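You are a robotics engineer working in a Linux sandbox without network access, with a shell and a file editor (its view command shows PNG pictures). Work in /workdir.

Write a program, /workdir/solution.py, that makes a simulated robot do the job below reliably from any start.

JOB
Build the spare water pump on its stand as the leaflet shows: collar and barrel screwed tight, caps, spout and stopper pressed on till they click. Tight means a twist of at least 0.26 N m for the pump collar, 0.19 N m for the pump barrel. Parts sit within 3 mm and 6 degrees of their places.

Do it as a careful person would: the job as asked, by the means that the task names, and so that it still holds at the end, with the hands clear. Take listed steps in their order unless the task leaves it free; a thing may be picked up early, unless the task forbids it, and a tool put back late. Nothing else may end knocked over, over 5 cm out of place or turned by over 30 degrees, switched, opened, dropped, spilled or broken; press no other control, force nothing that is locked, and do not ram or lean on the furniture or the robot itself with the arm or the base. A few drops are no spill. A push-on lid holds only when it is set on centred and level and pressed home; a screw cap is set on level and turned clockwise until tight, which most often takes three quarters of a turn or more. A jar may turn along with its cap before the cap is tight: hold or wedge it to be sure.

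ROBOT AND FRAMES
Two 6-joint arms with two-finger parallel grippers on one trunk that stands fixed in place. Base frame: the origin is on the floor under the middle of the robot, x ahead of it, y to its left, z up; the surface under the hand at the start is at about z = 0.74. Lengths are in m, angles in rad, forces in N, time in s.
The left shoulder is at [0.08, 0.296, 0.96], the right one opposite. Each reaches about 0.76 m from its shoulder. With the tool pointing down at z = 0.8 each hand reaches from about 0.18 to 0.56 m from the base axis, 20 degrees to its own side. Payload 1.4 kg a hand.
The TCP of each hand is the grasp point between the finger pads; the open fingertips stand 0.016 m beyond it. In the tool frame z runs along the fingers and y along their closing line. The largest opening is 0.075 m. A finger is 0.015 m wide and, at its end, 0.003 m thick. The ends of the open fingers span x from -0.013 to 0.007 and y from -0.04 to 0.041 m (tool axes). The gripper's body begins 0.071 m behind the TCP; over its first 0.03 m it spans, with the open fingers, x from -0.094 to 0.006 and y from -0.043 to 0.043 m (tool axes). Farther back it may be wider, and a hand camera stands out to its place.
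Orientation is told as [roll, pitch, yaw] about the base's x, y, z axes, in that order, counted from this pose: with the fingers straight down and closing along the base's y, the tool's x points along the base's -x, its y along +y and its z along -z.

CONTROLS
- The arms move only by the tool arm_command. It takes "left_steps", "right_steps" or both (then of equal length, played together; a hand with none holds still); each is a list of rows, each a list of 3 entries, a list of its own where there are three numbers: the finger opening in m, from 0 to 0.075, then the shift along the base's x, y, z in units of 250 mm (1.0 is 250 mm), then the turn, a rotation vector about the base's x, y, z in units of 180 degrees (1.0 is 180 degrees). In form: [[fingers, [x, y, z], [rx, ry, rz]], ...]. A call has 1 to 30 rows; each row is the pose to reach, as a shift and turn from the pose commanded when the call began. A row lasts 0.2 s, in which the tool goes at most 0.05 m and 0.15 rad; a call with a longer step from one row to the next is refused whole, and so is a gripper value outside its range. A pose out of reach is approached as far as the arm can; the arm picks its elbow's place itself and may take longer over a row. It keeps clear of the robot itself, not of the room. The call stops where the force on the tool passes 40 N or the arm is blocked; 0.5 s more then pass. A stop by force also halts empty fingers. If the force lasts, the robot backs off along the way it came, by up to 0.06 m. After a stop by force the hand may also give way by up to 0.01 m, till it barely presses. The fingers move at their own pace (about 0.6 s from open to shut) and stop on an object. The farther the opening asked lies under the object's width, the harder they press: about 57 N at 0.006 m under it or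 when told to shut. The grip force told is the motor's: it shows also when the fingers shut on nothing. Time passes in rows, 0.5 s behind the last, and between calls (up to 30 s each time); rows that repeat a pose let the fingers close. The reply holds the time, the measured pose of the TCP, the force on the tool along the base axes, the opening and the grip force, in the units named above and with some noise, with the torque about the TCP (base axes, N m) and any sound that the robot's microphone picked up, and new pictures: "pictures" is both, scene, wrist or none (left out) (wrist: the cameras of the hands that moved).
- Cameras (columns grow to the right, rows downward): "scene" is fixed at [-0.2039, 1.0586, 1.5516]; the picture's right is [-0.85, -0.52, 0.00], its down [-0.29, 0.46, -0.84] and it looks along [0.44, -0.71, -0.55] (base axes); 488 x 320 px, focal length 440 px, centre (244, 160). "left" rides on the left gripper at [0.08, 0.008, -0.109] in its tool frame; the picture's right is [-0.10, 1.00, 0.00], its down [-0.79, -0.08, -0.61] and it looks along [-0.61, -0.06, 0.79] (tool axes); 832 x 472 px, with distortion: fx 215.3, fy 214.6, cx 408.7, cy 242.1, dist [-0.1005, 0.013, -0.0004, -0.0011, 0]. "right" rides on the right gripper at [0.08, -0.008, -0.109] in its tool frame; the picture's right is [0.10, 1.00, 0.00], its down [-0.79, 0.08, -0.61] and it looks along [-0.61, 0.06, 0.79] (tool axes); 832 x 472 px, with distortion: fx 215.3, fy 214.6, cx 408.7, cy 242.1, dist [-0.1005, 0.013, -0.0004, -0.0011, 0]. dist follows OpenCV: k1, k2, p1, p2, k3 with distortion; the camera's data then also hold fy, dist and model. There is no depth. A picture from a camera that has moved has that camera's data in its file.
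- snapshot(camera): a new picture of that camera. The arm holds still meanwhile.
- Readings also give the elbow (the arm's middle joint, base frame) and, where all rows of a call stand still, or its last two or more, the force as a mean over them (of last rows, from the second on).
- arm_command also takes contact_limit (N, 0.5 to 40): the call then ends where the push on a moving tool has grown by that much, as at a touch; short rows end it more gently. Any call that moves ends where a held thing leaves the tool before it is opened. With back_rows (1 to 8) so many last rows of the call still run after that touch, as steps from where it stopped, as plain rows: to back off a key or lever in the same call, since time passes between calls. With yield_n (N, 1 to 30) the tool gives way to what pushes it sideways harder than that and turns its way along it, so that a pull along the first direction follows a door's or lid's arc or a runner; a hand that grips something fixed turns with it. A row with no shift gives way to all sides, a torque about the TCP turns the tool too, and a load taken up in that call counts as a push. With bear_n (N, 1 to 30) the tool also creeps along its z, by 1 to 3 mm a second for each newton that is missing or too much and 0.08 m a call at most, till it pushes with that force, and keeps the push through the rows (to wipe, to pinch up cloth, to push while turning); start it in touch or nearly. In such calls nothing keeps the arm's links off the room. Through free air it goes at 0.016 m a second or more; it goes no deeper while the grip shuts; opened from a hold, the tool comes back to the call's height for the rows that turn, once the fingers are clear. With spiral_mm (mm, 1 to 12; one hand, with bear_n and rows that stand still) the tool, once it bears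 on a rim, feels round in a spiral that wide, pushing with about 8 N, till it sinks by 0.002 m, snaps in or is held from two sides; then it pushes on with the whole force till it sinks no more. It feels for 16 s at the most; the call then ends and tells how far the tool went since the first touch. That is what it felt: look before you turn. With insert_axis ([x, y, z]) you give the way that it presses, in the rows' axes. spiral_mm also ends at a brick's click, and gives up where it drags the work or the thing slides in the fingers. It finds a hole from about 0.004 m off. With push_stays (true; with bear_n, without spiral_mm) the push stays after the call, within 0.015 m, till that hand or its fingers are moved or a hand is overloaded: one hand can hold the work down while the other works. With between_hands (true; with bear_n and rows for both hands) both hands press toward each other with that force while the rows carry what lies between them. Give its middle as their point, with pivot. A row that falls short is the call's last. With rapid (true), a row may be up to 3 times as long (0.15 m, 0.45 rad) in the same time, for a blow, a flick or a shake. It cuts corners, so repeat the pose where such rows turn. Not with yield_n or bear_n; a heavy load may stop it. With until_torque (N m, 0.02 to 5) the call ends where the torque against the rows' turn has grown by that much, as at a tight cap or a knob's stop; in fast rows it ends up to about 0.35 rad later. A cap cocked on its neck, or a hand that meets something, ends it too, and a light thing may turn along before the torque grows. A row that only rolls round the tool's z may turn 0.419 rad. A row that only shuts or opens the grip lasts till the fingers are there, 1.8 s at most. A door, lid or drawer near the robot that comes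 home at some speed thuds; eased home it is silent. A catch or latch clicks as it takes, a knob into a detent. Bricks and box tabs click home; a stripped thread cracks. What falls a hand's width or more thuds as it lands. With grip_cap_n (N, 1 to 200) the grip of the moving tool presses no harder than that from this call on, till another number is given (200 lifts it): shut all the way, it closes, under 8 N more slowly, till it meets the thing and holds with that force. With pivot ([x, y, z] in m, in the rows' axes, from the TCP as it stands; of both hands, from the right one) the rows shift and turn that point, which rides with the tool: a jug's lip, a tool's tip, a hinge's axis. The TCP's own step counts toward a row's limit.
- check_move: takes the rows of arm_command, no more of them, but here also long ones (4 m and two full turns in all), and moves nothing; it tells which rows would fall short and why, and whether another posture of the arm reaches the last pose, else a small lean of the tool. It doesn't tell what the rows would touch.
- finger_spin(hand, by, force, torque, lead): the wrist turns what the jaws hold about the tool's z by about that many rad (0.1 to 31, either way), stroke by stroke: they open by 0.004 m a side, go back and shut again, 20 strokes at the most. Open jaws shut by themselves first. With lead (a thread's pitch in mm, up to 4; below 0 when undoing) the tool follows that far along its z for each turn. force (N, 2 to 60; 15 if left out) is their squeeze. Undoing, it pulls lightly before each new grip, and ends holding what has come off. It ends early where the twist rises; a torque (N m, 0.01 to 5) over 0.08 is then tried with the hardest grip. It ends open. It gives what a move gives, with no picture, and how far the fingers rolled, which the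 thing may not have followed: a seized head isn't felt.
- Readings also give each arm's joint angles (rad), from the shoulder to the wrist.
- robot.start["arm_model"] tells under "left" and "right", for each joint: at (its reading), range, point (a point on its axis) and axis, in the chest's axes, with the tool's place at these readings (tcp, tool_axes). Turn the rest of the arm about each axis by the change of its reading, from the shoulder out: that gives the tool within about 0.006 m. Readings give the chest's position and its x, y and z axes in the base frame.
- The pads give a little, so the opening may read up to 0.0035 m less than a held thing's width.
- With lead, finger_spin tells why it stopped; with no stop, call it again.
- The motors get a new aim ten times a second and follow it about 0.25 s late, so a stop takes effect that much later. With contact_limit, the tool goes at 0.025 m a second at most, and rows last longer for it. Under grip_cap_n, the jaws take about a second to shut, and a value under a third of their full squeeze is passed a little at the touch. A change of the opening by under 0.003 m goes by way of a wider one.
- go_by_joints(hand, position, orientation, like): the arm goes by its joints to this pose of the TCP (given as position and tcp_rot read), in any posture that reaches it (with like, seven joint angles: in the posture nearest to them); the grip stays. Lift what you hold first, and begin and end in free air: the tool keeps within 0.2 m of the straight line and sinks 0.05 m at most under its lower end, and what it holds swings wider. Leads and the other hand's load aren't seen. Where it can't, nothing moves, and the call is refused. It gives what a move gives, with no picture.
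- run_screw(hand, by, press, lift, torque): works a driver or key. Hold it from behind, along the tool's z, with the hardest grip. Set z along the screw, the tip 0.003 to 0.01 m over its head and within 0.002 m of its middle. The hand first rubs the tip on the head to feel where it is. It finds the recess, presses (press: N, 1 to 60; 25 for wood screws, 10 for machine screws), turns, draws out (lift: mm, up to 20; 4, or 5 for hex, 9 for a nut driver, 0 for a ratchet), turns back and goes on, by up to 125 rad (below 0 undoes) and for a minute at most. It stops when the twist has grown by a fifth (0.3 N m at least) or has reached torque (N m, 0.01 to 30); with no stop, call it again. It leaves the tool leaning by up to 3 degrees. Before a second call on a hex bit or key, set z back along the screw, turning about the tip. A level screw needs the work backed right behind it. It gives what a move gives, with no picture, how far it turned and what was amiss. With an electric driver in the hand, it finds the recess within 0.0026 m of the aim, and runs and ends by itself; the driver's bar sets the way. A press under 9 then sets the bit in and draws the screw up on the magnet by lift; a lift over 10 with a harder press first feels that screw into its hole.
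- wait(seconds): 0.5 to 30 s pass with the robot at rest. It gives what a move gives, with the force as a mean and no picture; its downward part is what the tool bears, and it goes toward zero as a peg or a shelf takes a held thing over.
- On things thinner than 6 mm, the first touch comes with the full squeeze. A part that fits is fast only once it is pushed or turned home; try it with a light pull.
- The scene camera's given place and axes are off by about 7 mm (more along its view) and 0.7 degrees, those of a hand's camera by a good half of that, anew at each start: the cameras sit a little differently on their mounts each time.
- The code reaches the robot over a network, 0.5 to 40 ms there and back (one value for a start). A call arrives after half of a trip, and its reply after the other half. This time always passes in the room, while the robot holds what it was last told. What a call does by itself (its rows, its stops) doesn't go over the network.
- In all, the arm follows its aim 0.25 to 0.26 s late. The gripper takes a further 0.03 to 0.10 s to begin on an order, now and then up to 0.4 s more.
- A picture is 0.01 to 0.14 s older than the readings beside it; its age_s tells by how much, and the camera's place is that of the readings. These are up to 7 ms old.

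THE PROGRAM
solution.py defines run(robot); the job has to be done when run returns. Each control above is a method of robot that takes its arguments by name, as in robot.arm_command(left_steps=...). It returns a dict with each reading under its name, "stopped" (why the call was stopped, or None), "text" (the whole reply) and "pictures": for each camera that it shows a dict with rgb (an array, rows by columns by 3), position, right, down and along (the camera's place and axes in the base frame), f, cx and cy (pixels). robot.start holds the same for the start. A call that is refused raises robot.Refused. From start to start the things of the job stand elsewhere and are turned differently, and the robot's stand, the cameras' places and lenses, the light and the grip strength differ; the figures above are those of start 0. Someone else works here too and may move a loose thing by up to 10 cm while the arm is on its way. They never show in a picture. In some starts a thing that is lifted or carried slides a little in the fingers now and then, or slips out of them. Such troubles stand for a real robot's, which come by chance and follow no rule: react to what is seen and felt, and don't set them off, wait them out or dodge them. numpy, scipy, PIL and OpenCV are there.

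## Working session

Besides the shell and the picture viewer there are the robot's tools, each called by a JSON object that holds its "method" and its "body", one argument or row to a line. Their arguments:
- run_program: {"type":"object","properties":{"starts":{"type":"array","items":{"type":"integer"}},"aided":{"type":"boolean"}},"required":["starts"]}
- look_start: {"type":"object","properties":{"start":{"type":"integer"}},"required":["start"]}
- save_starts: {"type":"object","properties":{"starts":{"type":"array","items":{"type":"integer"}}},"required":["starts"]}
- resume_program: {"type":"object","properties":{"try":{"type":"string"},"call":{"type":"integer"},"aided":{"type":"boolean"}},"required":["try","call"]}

Start 0 reads:
time_s: 0.0
left_position: [0.317, 0.2339, 0.9764]
left_tcp_rot: [-0.017, -0.005, -0.003]
left_contact_force: [0.2, 0.2, 0.3]
left_wrist_torque: [-0.01, 0.02, -0.02]
left_finger_gap: 0.0752
left_gripper_force: 0.1
left_joint angles: [0.208, 0.127, 0.0, 1.703, 1.3, 1.555, 0.204]
left_elbow: [0.1127, 0.2857, 1.2215]
right_position: [0.2697, -0.0369, 0.977]
right_tcp_rot: [-0.019, 0.0, 0.005]
right_contact_force: [0.5, -0.6, -0.4]
right_wrist_torque: [-0.01, -0.02, -0.03]
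right_finger_gap: 0.0749
right_gripper_force: 0.0
right_joint angles: [0.81, 0.377, 0.0, 1.389, 1.391, 1.585, 0.805]
right_elbow: [0.1409, -0.2123, 1.2072]
chest position: [-0.0001, -0.0001, 0.9601]
chest axes: [[1.0, -0.0004, 0.0], [0.0004, 1.0, 0.0], [0.0, 0.0, 1.0]]
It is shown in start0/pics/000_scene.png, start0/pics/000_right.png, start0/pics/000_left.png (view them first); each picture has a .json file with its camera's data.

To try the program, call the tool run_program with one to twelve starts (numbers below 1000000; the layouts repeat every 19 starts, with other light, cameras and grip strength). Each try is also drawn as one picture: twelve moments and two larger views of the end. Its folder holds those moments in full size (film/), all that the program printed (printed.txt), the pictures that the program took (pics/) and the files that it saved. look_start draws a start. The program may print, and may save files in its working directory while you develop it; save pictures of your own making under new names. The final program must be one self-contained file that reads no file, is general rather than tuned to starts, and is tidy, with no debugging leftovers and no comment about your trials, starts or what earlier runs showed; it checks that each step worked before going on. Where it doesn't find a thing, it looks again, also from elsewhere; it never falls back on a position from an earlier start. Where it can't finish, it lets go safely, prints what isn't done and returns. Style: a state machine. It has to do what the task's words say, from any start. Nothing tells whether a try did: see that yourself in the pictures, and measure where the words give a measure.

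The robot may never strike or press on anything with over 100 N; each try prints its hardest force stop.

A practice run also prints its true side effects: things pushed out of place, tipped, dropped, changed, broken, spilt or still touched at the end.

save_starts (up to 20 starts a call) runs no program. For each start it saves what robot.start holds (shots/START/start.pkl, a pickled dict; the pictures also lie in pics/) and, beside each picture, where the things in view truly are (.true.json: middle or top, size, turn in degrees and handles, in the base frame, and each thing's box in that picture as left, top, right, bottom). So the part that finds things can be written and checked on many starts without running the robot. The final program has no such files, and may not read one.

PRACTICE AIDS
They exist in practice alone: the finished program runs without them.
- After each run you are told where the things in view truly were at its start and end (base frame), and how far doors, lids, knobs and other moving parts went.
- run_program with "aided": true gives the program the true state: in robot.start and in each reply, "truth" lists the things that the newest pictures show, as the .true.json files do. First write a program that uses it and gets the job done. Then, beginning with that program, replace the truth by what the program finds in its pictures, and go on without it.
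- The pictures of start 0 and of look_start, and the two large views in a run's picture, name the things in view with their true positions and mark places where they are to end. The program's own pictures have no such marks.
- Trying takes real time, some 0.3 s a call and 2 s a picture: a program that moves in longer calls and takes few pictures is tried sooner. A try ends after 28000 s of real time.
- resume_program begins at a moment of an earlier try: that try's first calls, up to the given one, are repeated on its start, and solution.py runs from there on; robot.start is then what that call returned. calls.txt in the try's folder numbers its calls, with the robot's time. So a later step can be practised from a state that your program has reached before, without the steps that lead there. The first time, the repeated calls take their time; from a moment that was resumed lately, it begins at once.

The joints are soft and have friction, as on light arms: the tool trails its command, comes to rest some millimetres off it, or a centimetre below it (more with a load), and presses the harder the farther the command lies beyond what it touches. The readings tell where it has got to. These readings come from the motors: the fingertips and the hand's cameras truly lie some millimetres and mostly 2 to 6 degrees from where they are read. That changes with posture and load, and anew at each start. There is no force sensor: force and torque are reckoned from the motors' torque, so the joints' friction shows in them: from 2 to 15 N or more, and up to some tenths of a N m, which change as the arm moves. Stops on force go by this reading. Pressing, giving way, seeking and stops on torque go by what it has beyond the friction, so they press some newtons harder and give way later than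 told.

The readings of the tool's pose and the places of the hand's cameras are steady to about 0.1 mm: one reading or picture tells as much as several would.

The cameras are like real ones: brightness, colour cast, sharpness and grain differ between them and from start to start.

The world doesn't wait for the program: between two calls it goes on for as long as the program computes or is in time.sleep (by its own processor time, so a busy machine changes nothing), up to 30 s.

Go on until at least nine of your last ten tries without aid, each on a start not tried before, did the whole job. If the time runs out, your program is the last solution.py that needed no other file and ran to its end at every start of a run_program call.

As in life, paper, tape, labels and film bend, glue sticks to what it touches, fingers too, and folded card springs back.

```bash
cd /workdir; ls -laR . | head -50; cat start0/pics/*.json; nproc; free -g; python3 -c "import cv2, scipy, numpy; print(cv2.__version__, scipy.__version__, numpy.__version__)"; pip list 2>/dev/null
```

```text
.:
total 16
drwxr-xr-x  4 agent agent 4096 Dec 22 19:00 .
drwxr-xr-x 22 root  root  4096 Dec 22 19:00 ..
drwxr-xr-x  2 agent agent 4096 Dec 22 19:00 pics
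drwxr-xr-x  3 agent agent 4096 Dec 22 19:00 start0

./pics:
total 8
drwxr-xr-x 2 agent agent 4096 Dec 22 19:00 .
drwxr-xr-x 4 agent agent 4096 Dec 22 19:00 ..

./start0:
total 12
drwxr-xr-x 3 agent agent 4096 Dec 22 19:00 .
drwxr-xr-x 4 agent agent 4096 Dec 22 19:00 ..
drwxr-xr-x 2 agent agent 4096 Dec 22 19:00 pics

./start0/pics:
total 1160
drwxr-xr-x 2 agent agent   4096 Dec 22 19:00 .
drwxr-xr-x 3 agent agent   4096 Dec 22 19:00 ..
-rw-r--r-- 1 agent agent    278 Jan  1  1970 000_left.json
-rw-r--r-- 1 agent agent 444918 Jan  1  1970 000_left.png
-rw-r--r-- 1 agent agent    279 Jan  1  1970 000_right.json
-rw-r--r-- 1 agent agent 493274 Jan  1  1970 000_right.png
-rw-r--r-- 1 agent agent    200 Jan  1  1970 000_scene.json
-rw-r--r-- 1 agent agent 224202 Jan  1  1970 000_scene.png
{"position": [0.2361, 0.2442, 1.0841], "right": [0.103, 0.9945, -0.0168], "down": [0.7831, -0.0707, 0.6178], "along": [0.6132, -0.0768, -0.7861], "f": 215.3, "cx": 408.7, "cy": 242.1, "fy": 214.6, "dist": [-0.1005, 0.013, -0.0004, -0.0011, 0], "model": "radial", "age_s": 0.047}{"position": [0.1888, -0.0431, 1.0862], "right": [-0.1012, 0.9946, -0.0198], "down": [0.7865, 0.0922, 0.6106], "along": [0.6092, 0.0463, -0.7916], "f": 215.3, "cx": 408.7, "cy": 242.1, "fy": 214.6, "dist": [-0.1005, 0.013, -0.0004, -0.0011, 0], "model": "radial", "age_s": 0.019}{"position": [-0.2039, 1.0586, 1.5516], "right": [-0.8514, -0.5246, 0.0], "down": [-0.2864, 0.4648, -0.8378], "along": [0.4395, -0.7133, -0.5459], "f": 439.6, "cx": 244.0, "cy": 160.0, "age_s": 0.032}2
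               total        used        free      shared  buff/cache   available
Mem:               3           0           3           0           0           3
Swap:              0           0           0
4.12.0 1.16.1 2.3.5
```

View /workdir/start0/pics/000_scene.png

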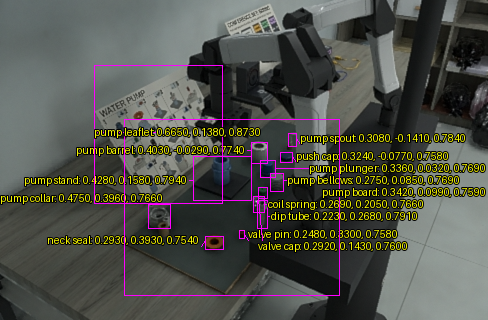

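View /workdir/start0/pics/000_right.png

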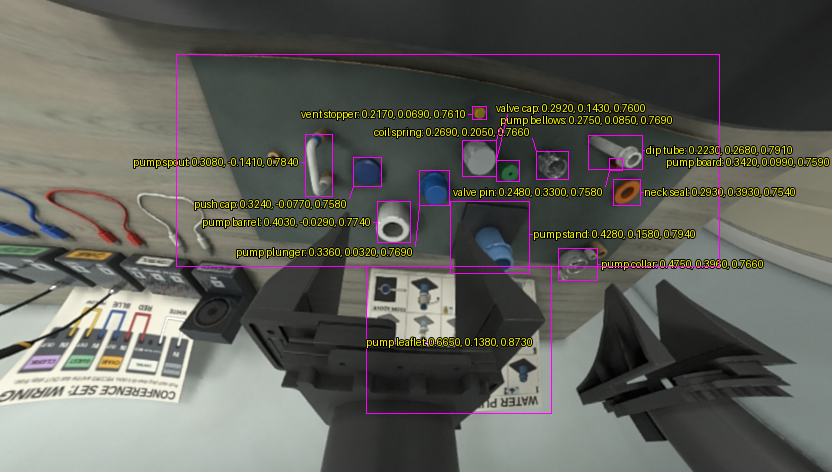

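View /workdir/start0/pics/000_left.png

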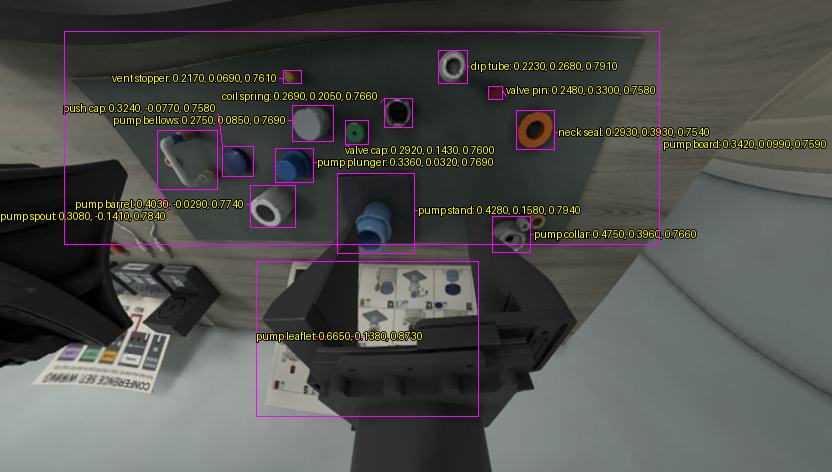

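{"method": "save_starts", "body": {
  "starts": [0,1,2,3,4,5,6,7,8,9,10,11,12,13,14,15,16,17,18]
}}

```text
shots/0: start.pkl, pics/000_scene.true.json, pics/000_right.true.json, pics/000_left.true.json
shots/1: start.pkl, pics/000_scene.true.json, pics/000_right.true.json, pics/000_left.true.json
shots/2: start.pkl, pics/000_scene.true.json, pics/000_right.true.json, pics/000_left.true.json
shots/3: start.pkl, pics/000_scene.true.json, pics/000_right.true.json, pics/000_left.true.json
shots/4: start.pkl, pics/000_scene.true.json, pics/000_right.true.json, pics/000_left.true.json
shots/5: start.pkl, pics/000_scene.true.json, pics/000_right.true.json, pics/000_left.true.json
shots/6: start.pkl, pics/000_scene.true.json, pics/000_right.true.json, pics/000_left.true.json
shots/7: start.pkl, pics/000_scene.true.json, pics/000_right.true.json, pics/000_left.true.json
shots/8: start.pkl, pics/000_scene.true.json, pics/000_right.true.json, pics/000_left.true.json
shots/9: start.pkl, pics/000_scene.true.json, pics/000_right.true.json, pics/000_left.true.json
shots/10: start.pkl, pics/000_scene.true.json, pics/000_right.true.json, pics/000_left.true.json
shots/11: start.pkl, pics/000_scene.true.json, pics/000_right.true.json, pics/000_left.true.json
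shots/12: start.pkl, pics/000_scene.true.json, pics/000_right.true.json, pics/000_left.true.json
shots/13: start.pkl, pics/000_scene.true.json, pics/000_right.true.json, pics/000_left.true.json
shots/14: start.pkl, pics/000_scene.true.json, pics/000_right.true.json, pics/000_left.true.json
shots/15: start.pkl, pics/000_scene.true.json, pics/000_right.true.json, pics/000_left.true.json
shots/16: start.pkl, pics/000_scene.true.json, pics/000_right.true.json, pics/000_left.true.json
shots/17: start.pkl, pics/000_scene.true.json, pics/000_right.true.json, pics/000_left.true.json
shots/18: start.pkl, pics/000_scene.true.json, pics/000_right.true.json, pics/000_left.true.json
```

{"method": "look_start", "body": {
  "start": 1
}}

```text
time_s: 0.0
left_position: [0.3073, 0.1316, 0.9761]
left_tcp_rot: [-0.023, -0.006, -0.005]
left_contact_force: [0.3, 0.0, 0.0]
left_wrist_torque: [0.0, 0.0, 0.01]
left_finger_gap: 0.0748
left_gripper_force: 0.0
left_joint angles: [0.517, 0.23, 0.0, 1.581, 1.312, 1.553, 0.511]
left_elbow: [0.1278, 0.2614, 1.2141]
right_position: [0.3118, -0.1183, 0.9773]
right_tcp_rot: [0.017, -0.005, 0.004]
right_contact_force: [-0.1, 0.2, -0.3]
right_wrist_torque: [0.01, -0.01, 0.03]
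right_finger_gap: 0.0749
right_gripper_force: 0.0
right_joint angles: [0.546, 0.276, 0.0, 1.52, 1.332, 1.559, 0.543]
right_elbow: [0.1375, -0.2533, 1.2134]
chest position: [0.0002, 0.0, 0.96]
chest axes: [[1.0, -0.0004, 0.0], [0.0004, 1.0, 0.0], [0.0, 0.0, 1.0]]
pictures: runs/002_start1/pics/000_scene.png, runs/002_start1/pics/000_right.png, runs/002_start1/pics/000_left.png
```

```bash
cd /workdir; ls -R shots/0 runs; for c in scene right left; do cat shots/0/pics/000_$c.true.json; echo; echo; done; python3 -c "
import pickle
s=pickle.load(open('shots/0/start.pkl','rb'))
for k,v in s.items():
    if k=='pictures':
        for c,p in v.items(): print(c,{a:(b if a!='rgb' else b.shape) for a,b in p.items()})
    else: print(k,repr(v))
"
```

```text
runs:
002_start1

runs/002_start1:
pics

runs/002_start1/pics:
000_left.json
000_left.png
000_right.json
000_right.png
000_scene.json
000_scene.png

shots/0:
pics
start.pkl

shots/0/pics:
000_left.json
000_left.png
000_left.true.json
000_right.json
000_right.png
000_right.true.json
000_scene.json
000_scene.png
000_scene.true.json
{"time_s": 0.0, "things": [{"name": "pump stand", "centre": [0.428, 0.158, 0.794], "size": [0.14, 0.12, 0.09], "yaw": -179.0, "tilt": 0, "foot_top_z": [0.749, 0.839], "box": [193, 156, 251, 200]}, {"name": "neck seal", "centre": [0.293, 0.393, 0.754], "size": [0.047, 0.047, 0.011], "yaw": 64.0, "tilt": 0, "foot_top_z": [0.749, 0.76], "box": [205, 236, 223, 249]}, {"name": "dip tube", "centre": [0.223, 0.268, 0.791], "size": [0.027, 0.027, 0.084], "yaw": 111.0, "tilt": 0, "foot_top_z": [0.749, 0.833], "box": [257, 200, 267, 228]}, {"name": "valve pin", "centre": [0.248, 0.33, 0.758], "size": [0.013, 0.013, 0.018], "yaw": 155.0, "tilt": 0, "foot_top_z": [0.749, 0.767], "box": [239, 230, 244, 238]}, {"name":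 "coil spring", "centre": [0.269, 0.205, 0.766], "size": [0.033, 0.033, 0.035], "yaw": -142.0, "tilt": 0, "foot_top_z": [0.749, 0.784], "box": [253, 196, 264, 212]}, {"name": "pump bellows", "centre": [0.275, 0.085, 0.769], "size": [0.04, 0.04, 0.04], "yaw": -76.0, "tilt": 0, "foot_top_z": [0.749, 0.789], "box": [270, 173, 283, 191]}, {"name": "pump plunger", "centre": [0.336, 0.032, 0.769], "size": [0.047, 0.047, 0.04], "yaw": 179.0, "tilt": 0, "foot_top_z": [0.749, 0.789], "box": [260, 160, 275, 177]}, {"name": "pump collar", "centre": [0.475, 0.396, 0.766], "size": [0.057, 0.093, 0.034], "yaw": -108.0, "tilt": 0, "foot_top_z": [0.749, 0.783], "box": [148, 204, 170, 228]}, {"name": "valve cap", "centre": [0.292, 0.143, 0.76], "size": [0.027, 0.027, 0.023], "yaw": 155.0, "tilt": 0, "foot_top_z": [0.749, 0.772], "box": [258, 187, 267, 198]}, {"name": "pump barrel", "centre": [0.403, -0.029, 0.774], "size": [0.055, 0.055, 0.05], "yaw": -94.0, "tilt": 0, "foot_top_z": [0.749, 0.799], "box": [251, 142, 267, 163]}, {"name": "push cap", "centre": [0.324, -0.077, 0.758], "size": [0.043, 0.043, 0.018], "yaw": -34.0, "tilt": 0, "foot_top_z": [0.749, 0.766], "box": [280, 152, 292, 162]}, {"name": "pump spout", "centre": [0.308, -0.141, 0.784], "size": [0.016, 0.085, 0.065], "yaw": -90.0, "tilt": 0, "foot_top_z": [0.752, 0.817], "box": [288, 133, 296, 146]}, {"name": "vent stopper", "centre": [0.217, 0.069, 0.761], "size": [0.014, 0.014, 0.024], "yaw": 55.0, "tilt": 0, "foot_top_z": [0.749, 0.773]}, {"name": "pump board", "centre": [0.342, 0.099, 0.759], "size": [0.82, 0.32, 0.039], "yaw": -90.0, "tilt": 0, "foot_top_z": [0.74, 0.779], "box": [124, 119, 339, 295]}, {"name": "pump leaflet", "centre": [0.665, 0.138, 0.873], "size": [0.42, 0.193, 0.265], "yaw": -90.0, "tilt": 0, "foot_top_z":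 [0.74, 1.005], "box": [94, 65, 222, 203]}]}

{"time_s": 0.0, "things": [{"name": "pump stand", "centre": [0.428, 0.158, 0.794], "size": [0.14, 0.12, 0.09], "yaw": -179.0, "tilt": 0, "foot_top_z": [0.749, 0.839], "box": [450, 201, 529, 273]}, {"name": "neck seal", "centre": [0.293, 0.393, 0.754], "size": [0.047, 0.047, 0.011], "yaw": 64.0, "tilt": 0, "foot_top_z": [0.749, 0.76], "box": [613, 179, 640, 205]}, {"name": "dip tube", "centre": [0.223, 0.268, 0.791], "size": [0.027, 0.027, 0.084], "yaw": 111.0, "tilt": 0, "foot_top_z": [0.749, 0.833], "box": [588, 135, 642, 169]}, {"name": "valve pin", "centre": [0.248, 0.33, 0.758], "size": [0.013, 0.013, 0.018], "yaw": 155.0, "tilt": 0, "foot_top_z": [0.749, 0.767], "box": [609, 158, 622, 170]}, {"name": "coil spring", "centre": [0.269, 0.205, 0.766], "size": [0.033, 0.033, 0.035], "yaw": -142.0, "tilt": 0, "foot_top_z": [0.749, 0.784], "box": [536, 151, 568, 179]}, {"name": "pump bellows", "centre": [0.275, 0.085, 0.769], "size": [0.04, 0.04, 0.04], "yaw": -76.0, "tilt": 0, "foot_top_z": [0.749, 0.789], "box": [462, 140, 496, 176]}, {"name": "pump plunger", "centre": [0.336, 0.032, 0.769], "size": [0.047, 0.047, 0.04], "yaw": 179.0, "tilt": 0, "foot_top_z": [0.749, 0.789], "box": [419, 170, 449, 205]}, {"name": "pump collar", "centre": [0.475, 0.396, 0.766], "size": [0.057, 0.093, 0.034], "yaw": -108.0, "tilt": 0, "foot_top_z": [0.749, 0.783], "box": [558, 248, 597, 280]}, {"name": "valve cap", "centre": [0.292, 0.143, 0.76], "size": [0.027, 0.027, 0.023], "yaw": 155.0, "tilt": 0, "foot_top_z": [0.749, 0.772], "box": [496, 160, 519, 181]}, {"name": "pump barrel", "centre": [0.403, -0.029, 0.774], "size": [0.055, 0.055, 0.05], "yaw": -94.0, "tilt": 0, "foot_top_z": [0.749, 0.799], "box": [377, 201, 410, 242]}, {"name": "push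 cap", "centre": [0.324, -0.077, 0.758], "size": [0.043, 0.043, 0.018], "yaw": -34.0, "tilt": 0, "foot_top_z": [0.749, 0.766], "box": [353, 157, 381, 186]}, {"name": "pump spout", "centre": [0.308, -0.141, 0.784], "size": [0.016, 0.085, 0.065], "yaw": -90.0, "tilt": 0, "foot_top_z": [0.752, 0.817], "box": [305, 134, 332, 196]}, {"name": "vent stopper", "centre": [0.217, 0.069, 0.761], "size": [0.014, 0.014, 0.024], "yaw": 55.0, "tilt": 0, "foot_top_z": [0.749, 0.773], "box": [472, 106, 486, 119]}, {"name": "pump board", "centre": [0.342, 0.099, 0.759], "size": [0.82, 0.32, 0.039], "yaw": -90.0, "tilt": 0, "foot_top_z": [0.74, 0.779], "box": [176, 54, 719, 266]}, {"name": "pump leaflet", "centre": [0.665, 0.138, 0.873], "size": [0.42, 0.193, 0.265], "yaw": -90.0, "tilt": 0, "foot_top_z": [0.74, 1.005], "box": [366, 266, 551, 413]}]}

{"time_s": 0.0, "things": [{"name": "pump stand", "centre": [0.428, 0.158, 0.794], "size": [0.14, 0.12, 0.09], "yaw": -179.0, "tilt": 0, "foot_top_z": [0.749, 0.839], "box": [337, 173, 414, 253]}, {"name": "neck seal", "centre": [0.293, 0.393, 0.754], "size": [0.047, 0.047, 0.011], "yaw": 64.0, "tilt": 0, "foot_top_z": [0.749, 0.76], "box": [516, 110, 554, 149]}, {"name": "dip tube", "centre": [0.223, 0.268, 0.791], "size": [0.027, 0.027, 0.084], "yaw": 111.0, "tilt": 0, "foot_top_z": [0.749, 0.833], "box": [438, 50, 467, 83]}, {"name": "valve pin", "centre": [0.248, 0.33, 0.758], "size": [0.013, 0.013, 0.018], "yaw": 155.0, "tilt": 0, "foot_top_z": [0.749, 0.767], "box": [488, 86, 502, 99]}, {"name": "coil spring", "centre": [0.269, 0.205, 0.766], "size": [0.033, 0.033, 0.035], "yaw": -142.0, "tilt": 0, "foot_top_z": [0.749, 0.784], "box": [384, 98, 412, 127]}, {"name": "pump bellows", "centre": [0.275, 0.085, 0.769], "size": [0.04, 0.04, 0.04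], "yaw": -76.0, "tilt": 0, "foot_top_z": [0.749, 0.789], "box": [292, 105, 333, 141]}, {"name": "pump plunger", "centre": [0.336, 0.032, 0.769], "size": [0.047, 0.047, 0.04], "yaw": 179.0, "tilt": 0, "foot_top_z": [0.749, 0.789], "box": [275, 148, 313, 182]}, {"name": "pump collar", "centre": [0.475, 0.396, 0.766], "size": [0.057, 0.093, 0.034], "yaw": -108.0, "tilt": 0, "foot_top_z": [0.749, 0.783], "box": [492, 216, 530, 252]}, {"name": "valve cap", "centre": [0.292, 0.143, 0.76], "size": [0.027, 0.027, 0.023], "yaw": 155.0, "tilt": 0, "foot_top_z": [0.749, 0.772], "box": [345, 120, 368, 144]}, {"name": "pump barrel", "centre": [0.403, -0.029, 0.774], "size": [0.055, 0.055, 0.05], "yaw": -94.0, "tilt": 0, "foot_top_z": [0.749, 0.799], "box": [250, 185, 295, 227]}, {"name": "push cap", "centre": [0.324, -0.077, 0.758], "size": [0.043, 0.043, 0.018], "yaw": -34.0, "tilt": 0, "foot_top_z": [0.749, 0.766], "box": [222, 146, 253, 176]}, {"name": "pump spout", "centre": [0.308, -0.141, 0.784], "size": [0.016, 0.085, 0.065], "yaw": -90.0, "tilt": 0, "foot_top_z": [0.752, 0.817], "box": [157, 130, 217, 189]}, {"name": "vent stopper", "centre": [0.217, 0.069, 0.761], "size": [0.014, 0.014, 0.024], "yaw": 55.0, "tilt": 0, "foot_top_z": [0.749, 0.773], "box": [283, 70, 301, 83]}, {"name": "pump board", "centre": [0.342, 0.099, 0.759], "size": [0.82, 0.32, 0.039], "yaw": -90.0, "tilt": 0, "foot_top_z": [0.74, 0.779], "box": [64, 31, 659, 244]}, {"name": "pump leaflet", "centre": [0.665, 0.138, 0.873], "size": [0.42, 0.193, 0.265], "yaw": -90.0, "tilt": 0, "foot_top_z": [0.74, 1.005], "box": [256, 261, 478, 416]}]}

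stopped None
text 'time_s: 0.0\nleft_position: [0.317, 0.2339, 0.9764]\nleft_tcp_rot: [-0.017, -0.005, -0.003]\nleft_contact_force: [0.2, 0.2, 0.3]\nleft_wrist_torque: [-0.01, 0.02, -0.02]\nleft_finger_gap: 0.0752\nleft_gripper_force: 0.1\nleft_joint angles: [0.208, 0.127, 0.0, 1.703, 1.3, 1.555, 0.204]\nleft_elbow: [0.1127, 0.2857, 1.2215]\nright_position: [0.2697, -0.0369, 0.977]\nright_tcp_rot: [-0.019, 0.0, 0.005]\nright_contact_force: [0.5, -0.6, -0.4]\nright_wrist_torque: [-0.01, -0.02, -0.03]\nright_finger_gap: 0.0749\nright_gripper_force: 0.0\nright_joint angles: [0.81, 0.377, 0.0, 1.389, 1.391, 1.585, 0.805]\nright_elbow: [0.1409, -0.2123, 1.2072]\nchest position: [-0.0001, -0.0001, 0.9601]\nchest axes: [[1.0, -0.0004, 0.0], [0.0004, 1.0, 0.0], [0.0, 0.0, 1.0]]'
time_s 0.0
left_position [0.317, 0.2339, 0.9764]
left_tcp_rot [-0.017, -0.005, -0.003]
left_contact_force [0.2, 0.2, 0.3]
left_wrist_torque [-0.01, 0.02, -0.02]
left_finger_gap 0.0752
left_gripper_force 0.1
left_joint angles [0.208, 0.127, 0.0, 1.703, 1.3, 1.555, 0.204]
left_elbow [0.1127, 0.2857, 1.2215]
right_position [0.2697, -0.0369, 0.977]
right_tcp_rot [-0.019, 0.0, 0.005]
right_contact_force [0.5, -0.6, -0.4]
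right_wrist_torque [-0.01, -0.02, -0.03]
right_finger_gap 0.0749
right_gripper_force 0.0
right_joint angles [0.81, 0.377, 0.0, 1.389, 1.391, 1.585, 0.805]
right_elbow [0.1409, -0.2123, 1.2072]
chest position [-0.0001, -0.0001, 0.9601]
chest axes [[1.0, -0.0004, 0.0], [0.0004, 1.0, 0.0], [0.0, 0.0, 1.0]]
scene {'position': array([-0.2039,  1.0586,  1.5516]), 'right': array([-0.8514, -0.5246,  0.    ]), 'down': array([-0.2864,  0.4648, -0.8378]), 'along': array([ 0.4395, -0.7133, -0.5459]), 'f': 439.6, 'cx': 244.0, 'cy': 160.0, 'age_s': 0.032, 'rgb': (320, 488, 3)}
right {'position': array([ 0.1888, -0.0431,  1.0862]), 'right': array([-0.1012,  0.9946, -0.0198]), 'down': array([0.7865, 0.0922, 0.6106]), 'along': array([ 0.6092,  0.0463, -0.7916]), 'f': 215.3, 'cx': 408.7, 'cy': 242.1, 'fy': 214.6, 'dist': array([-0.1005,  0.013 , -0.0004, -0.0011,  0.    ]), 'model': 'radial', 'age_s': 0.019, 'rgb': (472, 832, 3)}
left {'position': array([0.2361, 0.2442, 1.0841]), 'right': array([ 0.103 ,  0.9945, -0.0168]), 'down': array([ 0.7831, -0.0707,  0.6178]), 'along': array([ 0.6132, -0.0768, -0.7861]), 'f': 215.3, 'cx': 408.7, 'cy': 242.1, 'fy': 214.6, 'dist': array([-0.1005,  0.013 , -0.0004, -0.0011,  0.    ]), 'model': 'radial', 'age_s': 0.047, 'rgb': (472, 832, 3)}
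arm_model {'left': {'at': [0.20752, 0.12706, 0.0, 1.70431, 1.30114, 1.55456, 0.20368], 'range': [[-2.58309, 3.01942], [-1.53589, 2.05949], [0.0, 0.0], [0.03491, 3.05433], [-1.53589, 1.53589], [0.03491, 3.10669], [-2.05949, 2.05949]], 'point': [[0.06, 0.3, -0.0409], [0.0796, 0.2959, 0.0], [0.0796, 0.2959, 0.0], [0.1123, 0.289, 0.2619], [0.3591, 0.237, 0.2568], [0.3984, 0.2287, 0.1831], [0.3599, 0.2363, 0.1475]], 'axis': [[0.0, 0.0, -1.0], [0.2061, 0.9785, 0.0], [0.0, 0.0, 0.0], [0.2061, 0.9785, 0.0], [0.2061, 0.9785, 0.0], [0.9785, -0.2061, 0.0093], [-0.0057, 0.0178, 0.9998]], 'slides': [False, False, False, False, False, False, False], 'tcp': [0.3167, 0.2341, 0.0162], 'tool_axes': [[-1.0, 0.0039, -0.0058], [0.0041, 0.9998, -0.0177], [0.0057, -0.0178, -0.9998]]}, 'right': {'at': [0.81036, 0.37612, 0.0, 1.38876, 1.3905, 1.58493, 0.80477], 'range': [[-2.58309, 3.01942], [-1.53589, 2.05949], [0.0, 0.0], [0.03491, 3.05433], [-1.53589, 1.53589], [0.03491, 3.10669], [-2.05949, 2.05949]], 'point': [[0.06, -0.3, -0.0409], [0.0738, -0.2855, 0.0], [0.0738, -0.2855, 0.0], [0.1406, -0.2152, 0.2455], [0.3143, -0.0327, 0.2572], [0.3408, -0.0048, 0.1826], [0.3136, -0.0341, 0.1479]], 'axis': [[0.0, 0.0, 1.0], [-0.7245, 0.6893, 0.0], [0.0, 0.0, 0.0], [-0.7245, 0.6893, 0.0], [-0.7245, 0.6893, 0.0], [-0.6892, -0.7244, 0.0139], [0.0007, -0.0198, -0.9998]], 'slides': [False, False, False, False, False, False, False], 'tcp': [0.2697, -0.037, 0.0169], 'tool_axes': [[-1.0, -0.0056, -0.0006], [-0.0056, 0.9998, -0.0198], [0.0007, -0.0198, -0.9998]]}}
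```

View /workdir/runs/002_start1/pics/000_scene.png

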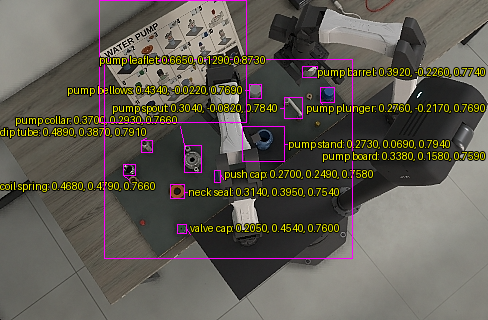

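```bash
cd /workdir; cat > tab.py <<'E'
import json,pickle,numpy as np
for s in range(19):
    T={}
    for c in ['scene','right','left']:
        for t in json.load(open(f'shots/{s}/pics/000_{c}.true.json'))['things']:
            T.setdefault(t['name'],t); T[t['name']].setdefault('seen','')
            if 'box' in t: T[t['name']]['seen']+=c[0]
    st=pickle.load(open(f'shots/{s}/start.pkl','rb'))
    print('== start',s,st['left_position'],st['right_position'],st['chest position'],st['pictures']['scene']['position'],st['pictures']['scene']['f'],st['pictures']['left']['f'],st['pictures']['left']['rgb'].shape)
    for n,t in T.items(): print('  %-14s'%n,t['centre'],t['size'],t['yaw'],t['tilt'],t['foot_top_z'],t['seen'], {k:v for k,v in t.items() if k not in('name','centre','size','yaw','tilt','foot_top_z','seen','box')} or '')
E
python3 tab.py
```

```text
== start 0 [0.317, 0.2339, 0.9764] [0.2697, -0.0369, 0.977] [-0.0001, -0.0001, 0.9601] [-0.2039  1.0586  1.5516] 439.6 215.3 (472, 832, 3)
  pump stand     [0.428, 0.158, 0.794] [0.14, 0.12, 0.09] -179.0 0 [0.749, 0.839] srl 
  neck seal      [0.293, 0.393, 0.754] [0.047, 0.047, 0.011] 64.0 0 [0.749, 0.76] srl 
  dip tube       [0.223, 0.268, 0.791] [0.027, 0.027, 0.084] 111.0 0 [0.749, 0.833] srl 
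  valve pin      [0.248, 0.33, 0.758] [0.013, 0.013, 0.018] 155.0 0 [0.749, 0.767] srl 
  coil spring    [0.269, 0.205, 0.766] [0.033, 0.033, 0.035] -142.0 0 [0.749, 0.784] srl 
  pump bellows   [0.275, 0.085, 0.769] [0.04, 0.04, 0.04] -76.0 0 [0.749, 0.789] srl 
  pump plunger   [0.336, 0.032, 0.769] [0.047, 0.047, 0.04] 179.0 0 [0.749, 0.789] srl 
  pump collar    [0.475, 0.396, 0.766] [0.057, 0.093, 0.034] -108.0 0 [0.749, 0.783] srl 
  valve cap      [0.292, 0.143, 0.76] [0.027, 0.027, 0.023] 155.0 0 [0.749, 0.772] srl 
  pump barrel    [0.403, -0.029, 0.774] [0.055, 0.055, 0.05] -94.0 0 [0.749, 0.799] srl 
  push cap       [0.324, -0.077, 0.758] [0.043, 0.043, 0.018] -34.0 0 [0.749, 0.766] srl 
  pump spout     [0.308, -0.141, 0.784] [0.016, 0.085, 0.065] -90.0 0 [0.752, 0.817] srl 
  vent stopper   [0.217, 0.069, 0.761] [0.014, 0.014, 0.024] 55.0 0 [0.749, 0.773] rl 
  pump board     [0.342, 0.099, 0.759] [0.82, 0.32, 0.039] -90.0 0 [0.74, 0.779] srl 
  pump leaflet   [0.665, 0.138, 0.873] [0.42, 0.193, 0.265] -90.0 0 [0.74, 1.005] srl 
== start 1 [0.3073, 0.1316, 0.9761] [0.3118, -0.1183, 0.9773] [0.0002, 0.0, 0.96] [4.0000e-04 3.4870e-01 2.1601e+00] 432.1 215.3 (472, 832, 3)
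  pump stand     [0.273, 0.069, 0.794] [0.14, 0.12, 0.09] 52.0 0 [0.749, 0.839] srl 
  neck seal      [0.314, 0.395, 0.754] [0.047, 0.047, 0.011] -171.0 0 [0.749, 0.76] srl 
  dip tube       [0.489, 0.387, 0.791] [0.027, 0.027, 0.084] -13.0 0 [0.749, 0.833] srl 
  valve pin      [0.297, 0.543, 0.758] [0.013, 0.013, 0.018] 151.0 0 [0.749, 0.767] rl 
  coil spring    [0.468, 0.479, 0.766] [0.033, 0.033, 0.035] 134.0 0 [0.749, 0.784] srl 
  pump bellows   [0.434, -0.022, 0.769] [0.04, 0.04, 0.04] -66.0 0 [0.749, 0.789] srl 
  pump plunger   [0.276, -0.217, 0.769] [0.047, 0.047, 0.04] -157.0 0 [0.749, 0.789] srl 
  pump collar    [0.37, 0.293, 0.766] [0.057, 0.093, 0.034] 76.0 0 [0.749, 0.783] srl 
  valve cap      [0.205, 0.454, 0.76] [0.027, 0.027, 0.023] -86.0 0 [0.749, 0.772] srl 
  pump barrel    [0.392, -0.226, 0.774] [0.055, 0.055, 0.05] -141.0 0 [0.749, 0.799] srl 
  push cap       [0.27, 0.249, 0.758] [0.043, 0.043, 0.018] 155.0 0 [0.749, 0.766] srl 
  pump spout     [0.304, -0.082, 0.784] [0.016, 0.085, 0.065] -90.0 0 [0.752, 0.817] srl 
  vent stopper   [0.213, -0.118, 0.761] [0.014, 0.014, 0.024] 66.0 0 [0.749, 0.773] rl 
  pump board     [0.338, 0.158, 0.759] [0.82, 0.32, 0.039] -90.0 0 [0.74, 0.779] srl 
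  pump leaflet   [0.665, 0.129, 0.873] [0.42, 0.193, 0.265] -93.0 0 [0.74, 1.005] srl Traceback (most recent call last):
  File "/workdir/tab.py", line 10, in <module>
    for n,t in T.items(): print('  %-14s'%n,t['centre'],t['size'],t['yaw'],t['tilt'],t['foot_top_z'],t['seen'], {k:v for k,v in t.items() if k not in('name','centre','size','yaw','tilt','foot_top_z','seen','box')} or '')
                                                        ~^^^^^^^^
KeyError: 'size'
```

```bash
cd /workdir; mkdir -p v; python3 -c "
from PIL import Image
ims=[Image.open(f'shots/{s}/pics/000_scene.png') for s in range(19)]
W=Image.new('RGB',(488*4,320*5))
for i,m in enumerate(ims): W.paste(m,(488*(i%4),320*(i//4)))
W.save('v/scenes.png')
Image.open('shots/0/pics/000_left.png').resize((1664,944),Image.LANCZOS).save('v/a.png')
"
```

```text
(no output)
```

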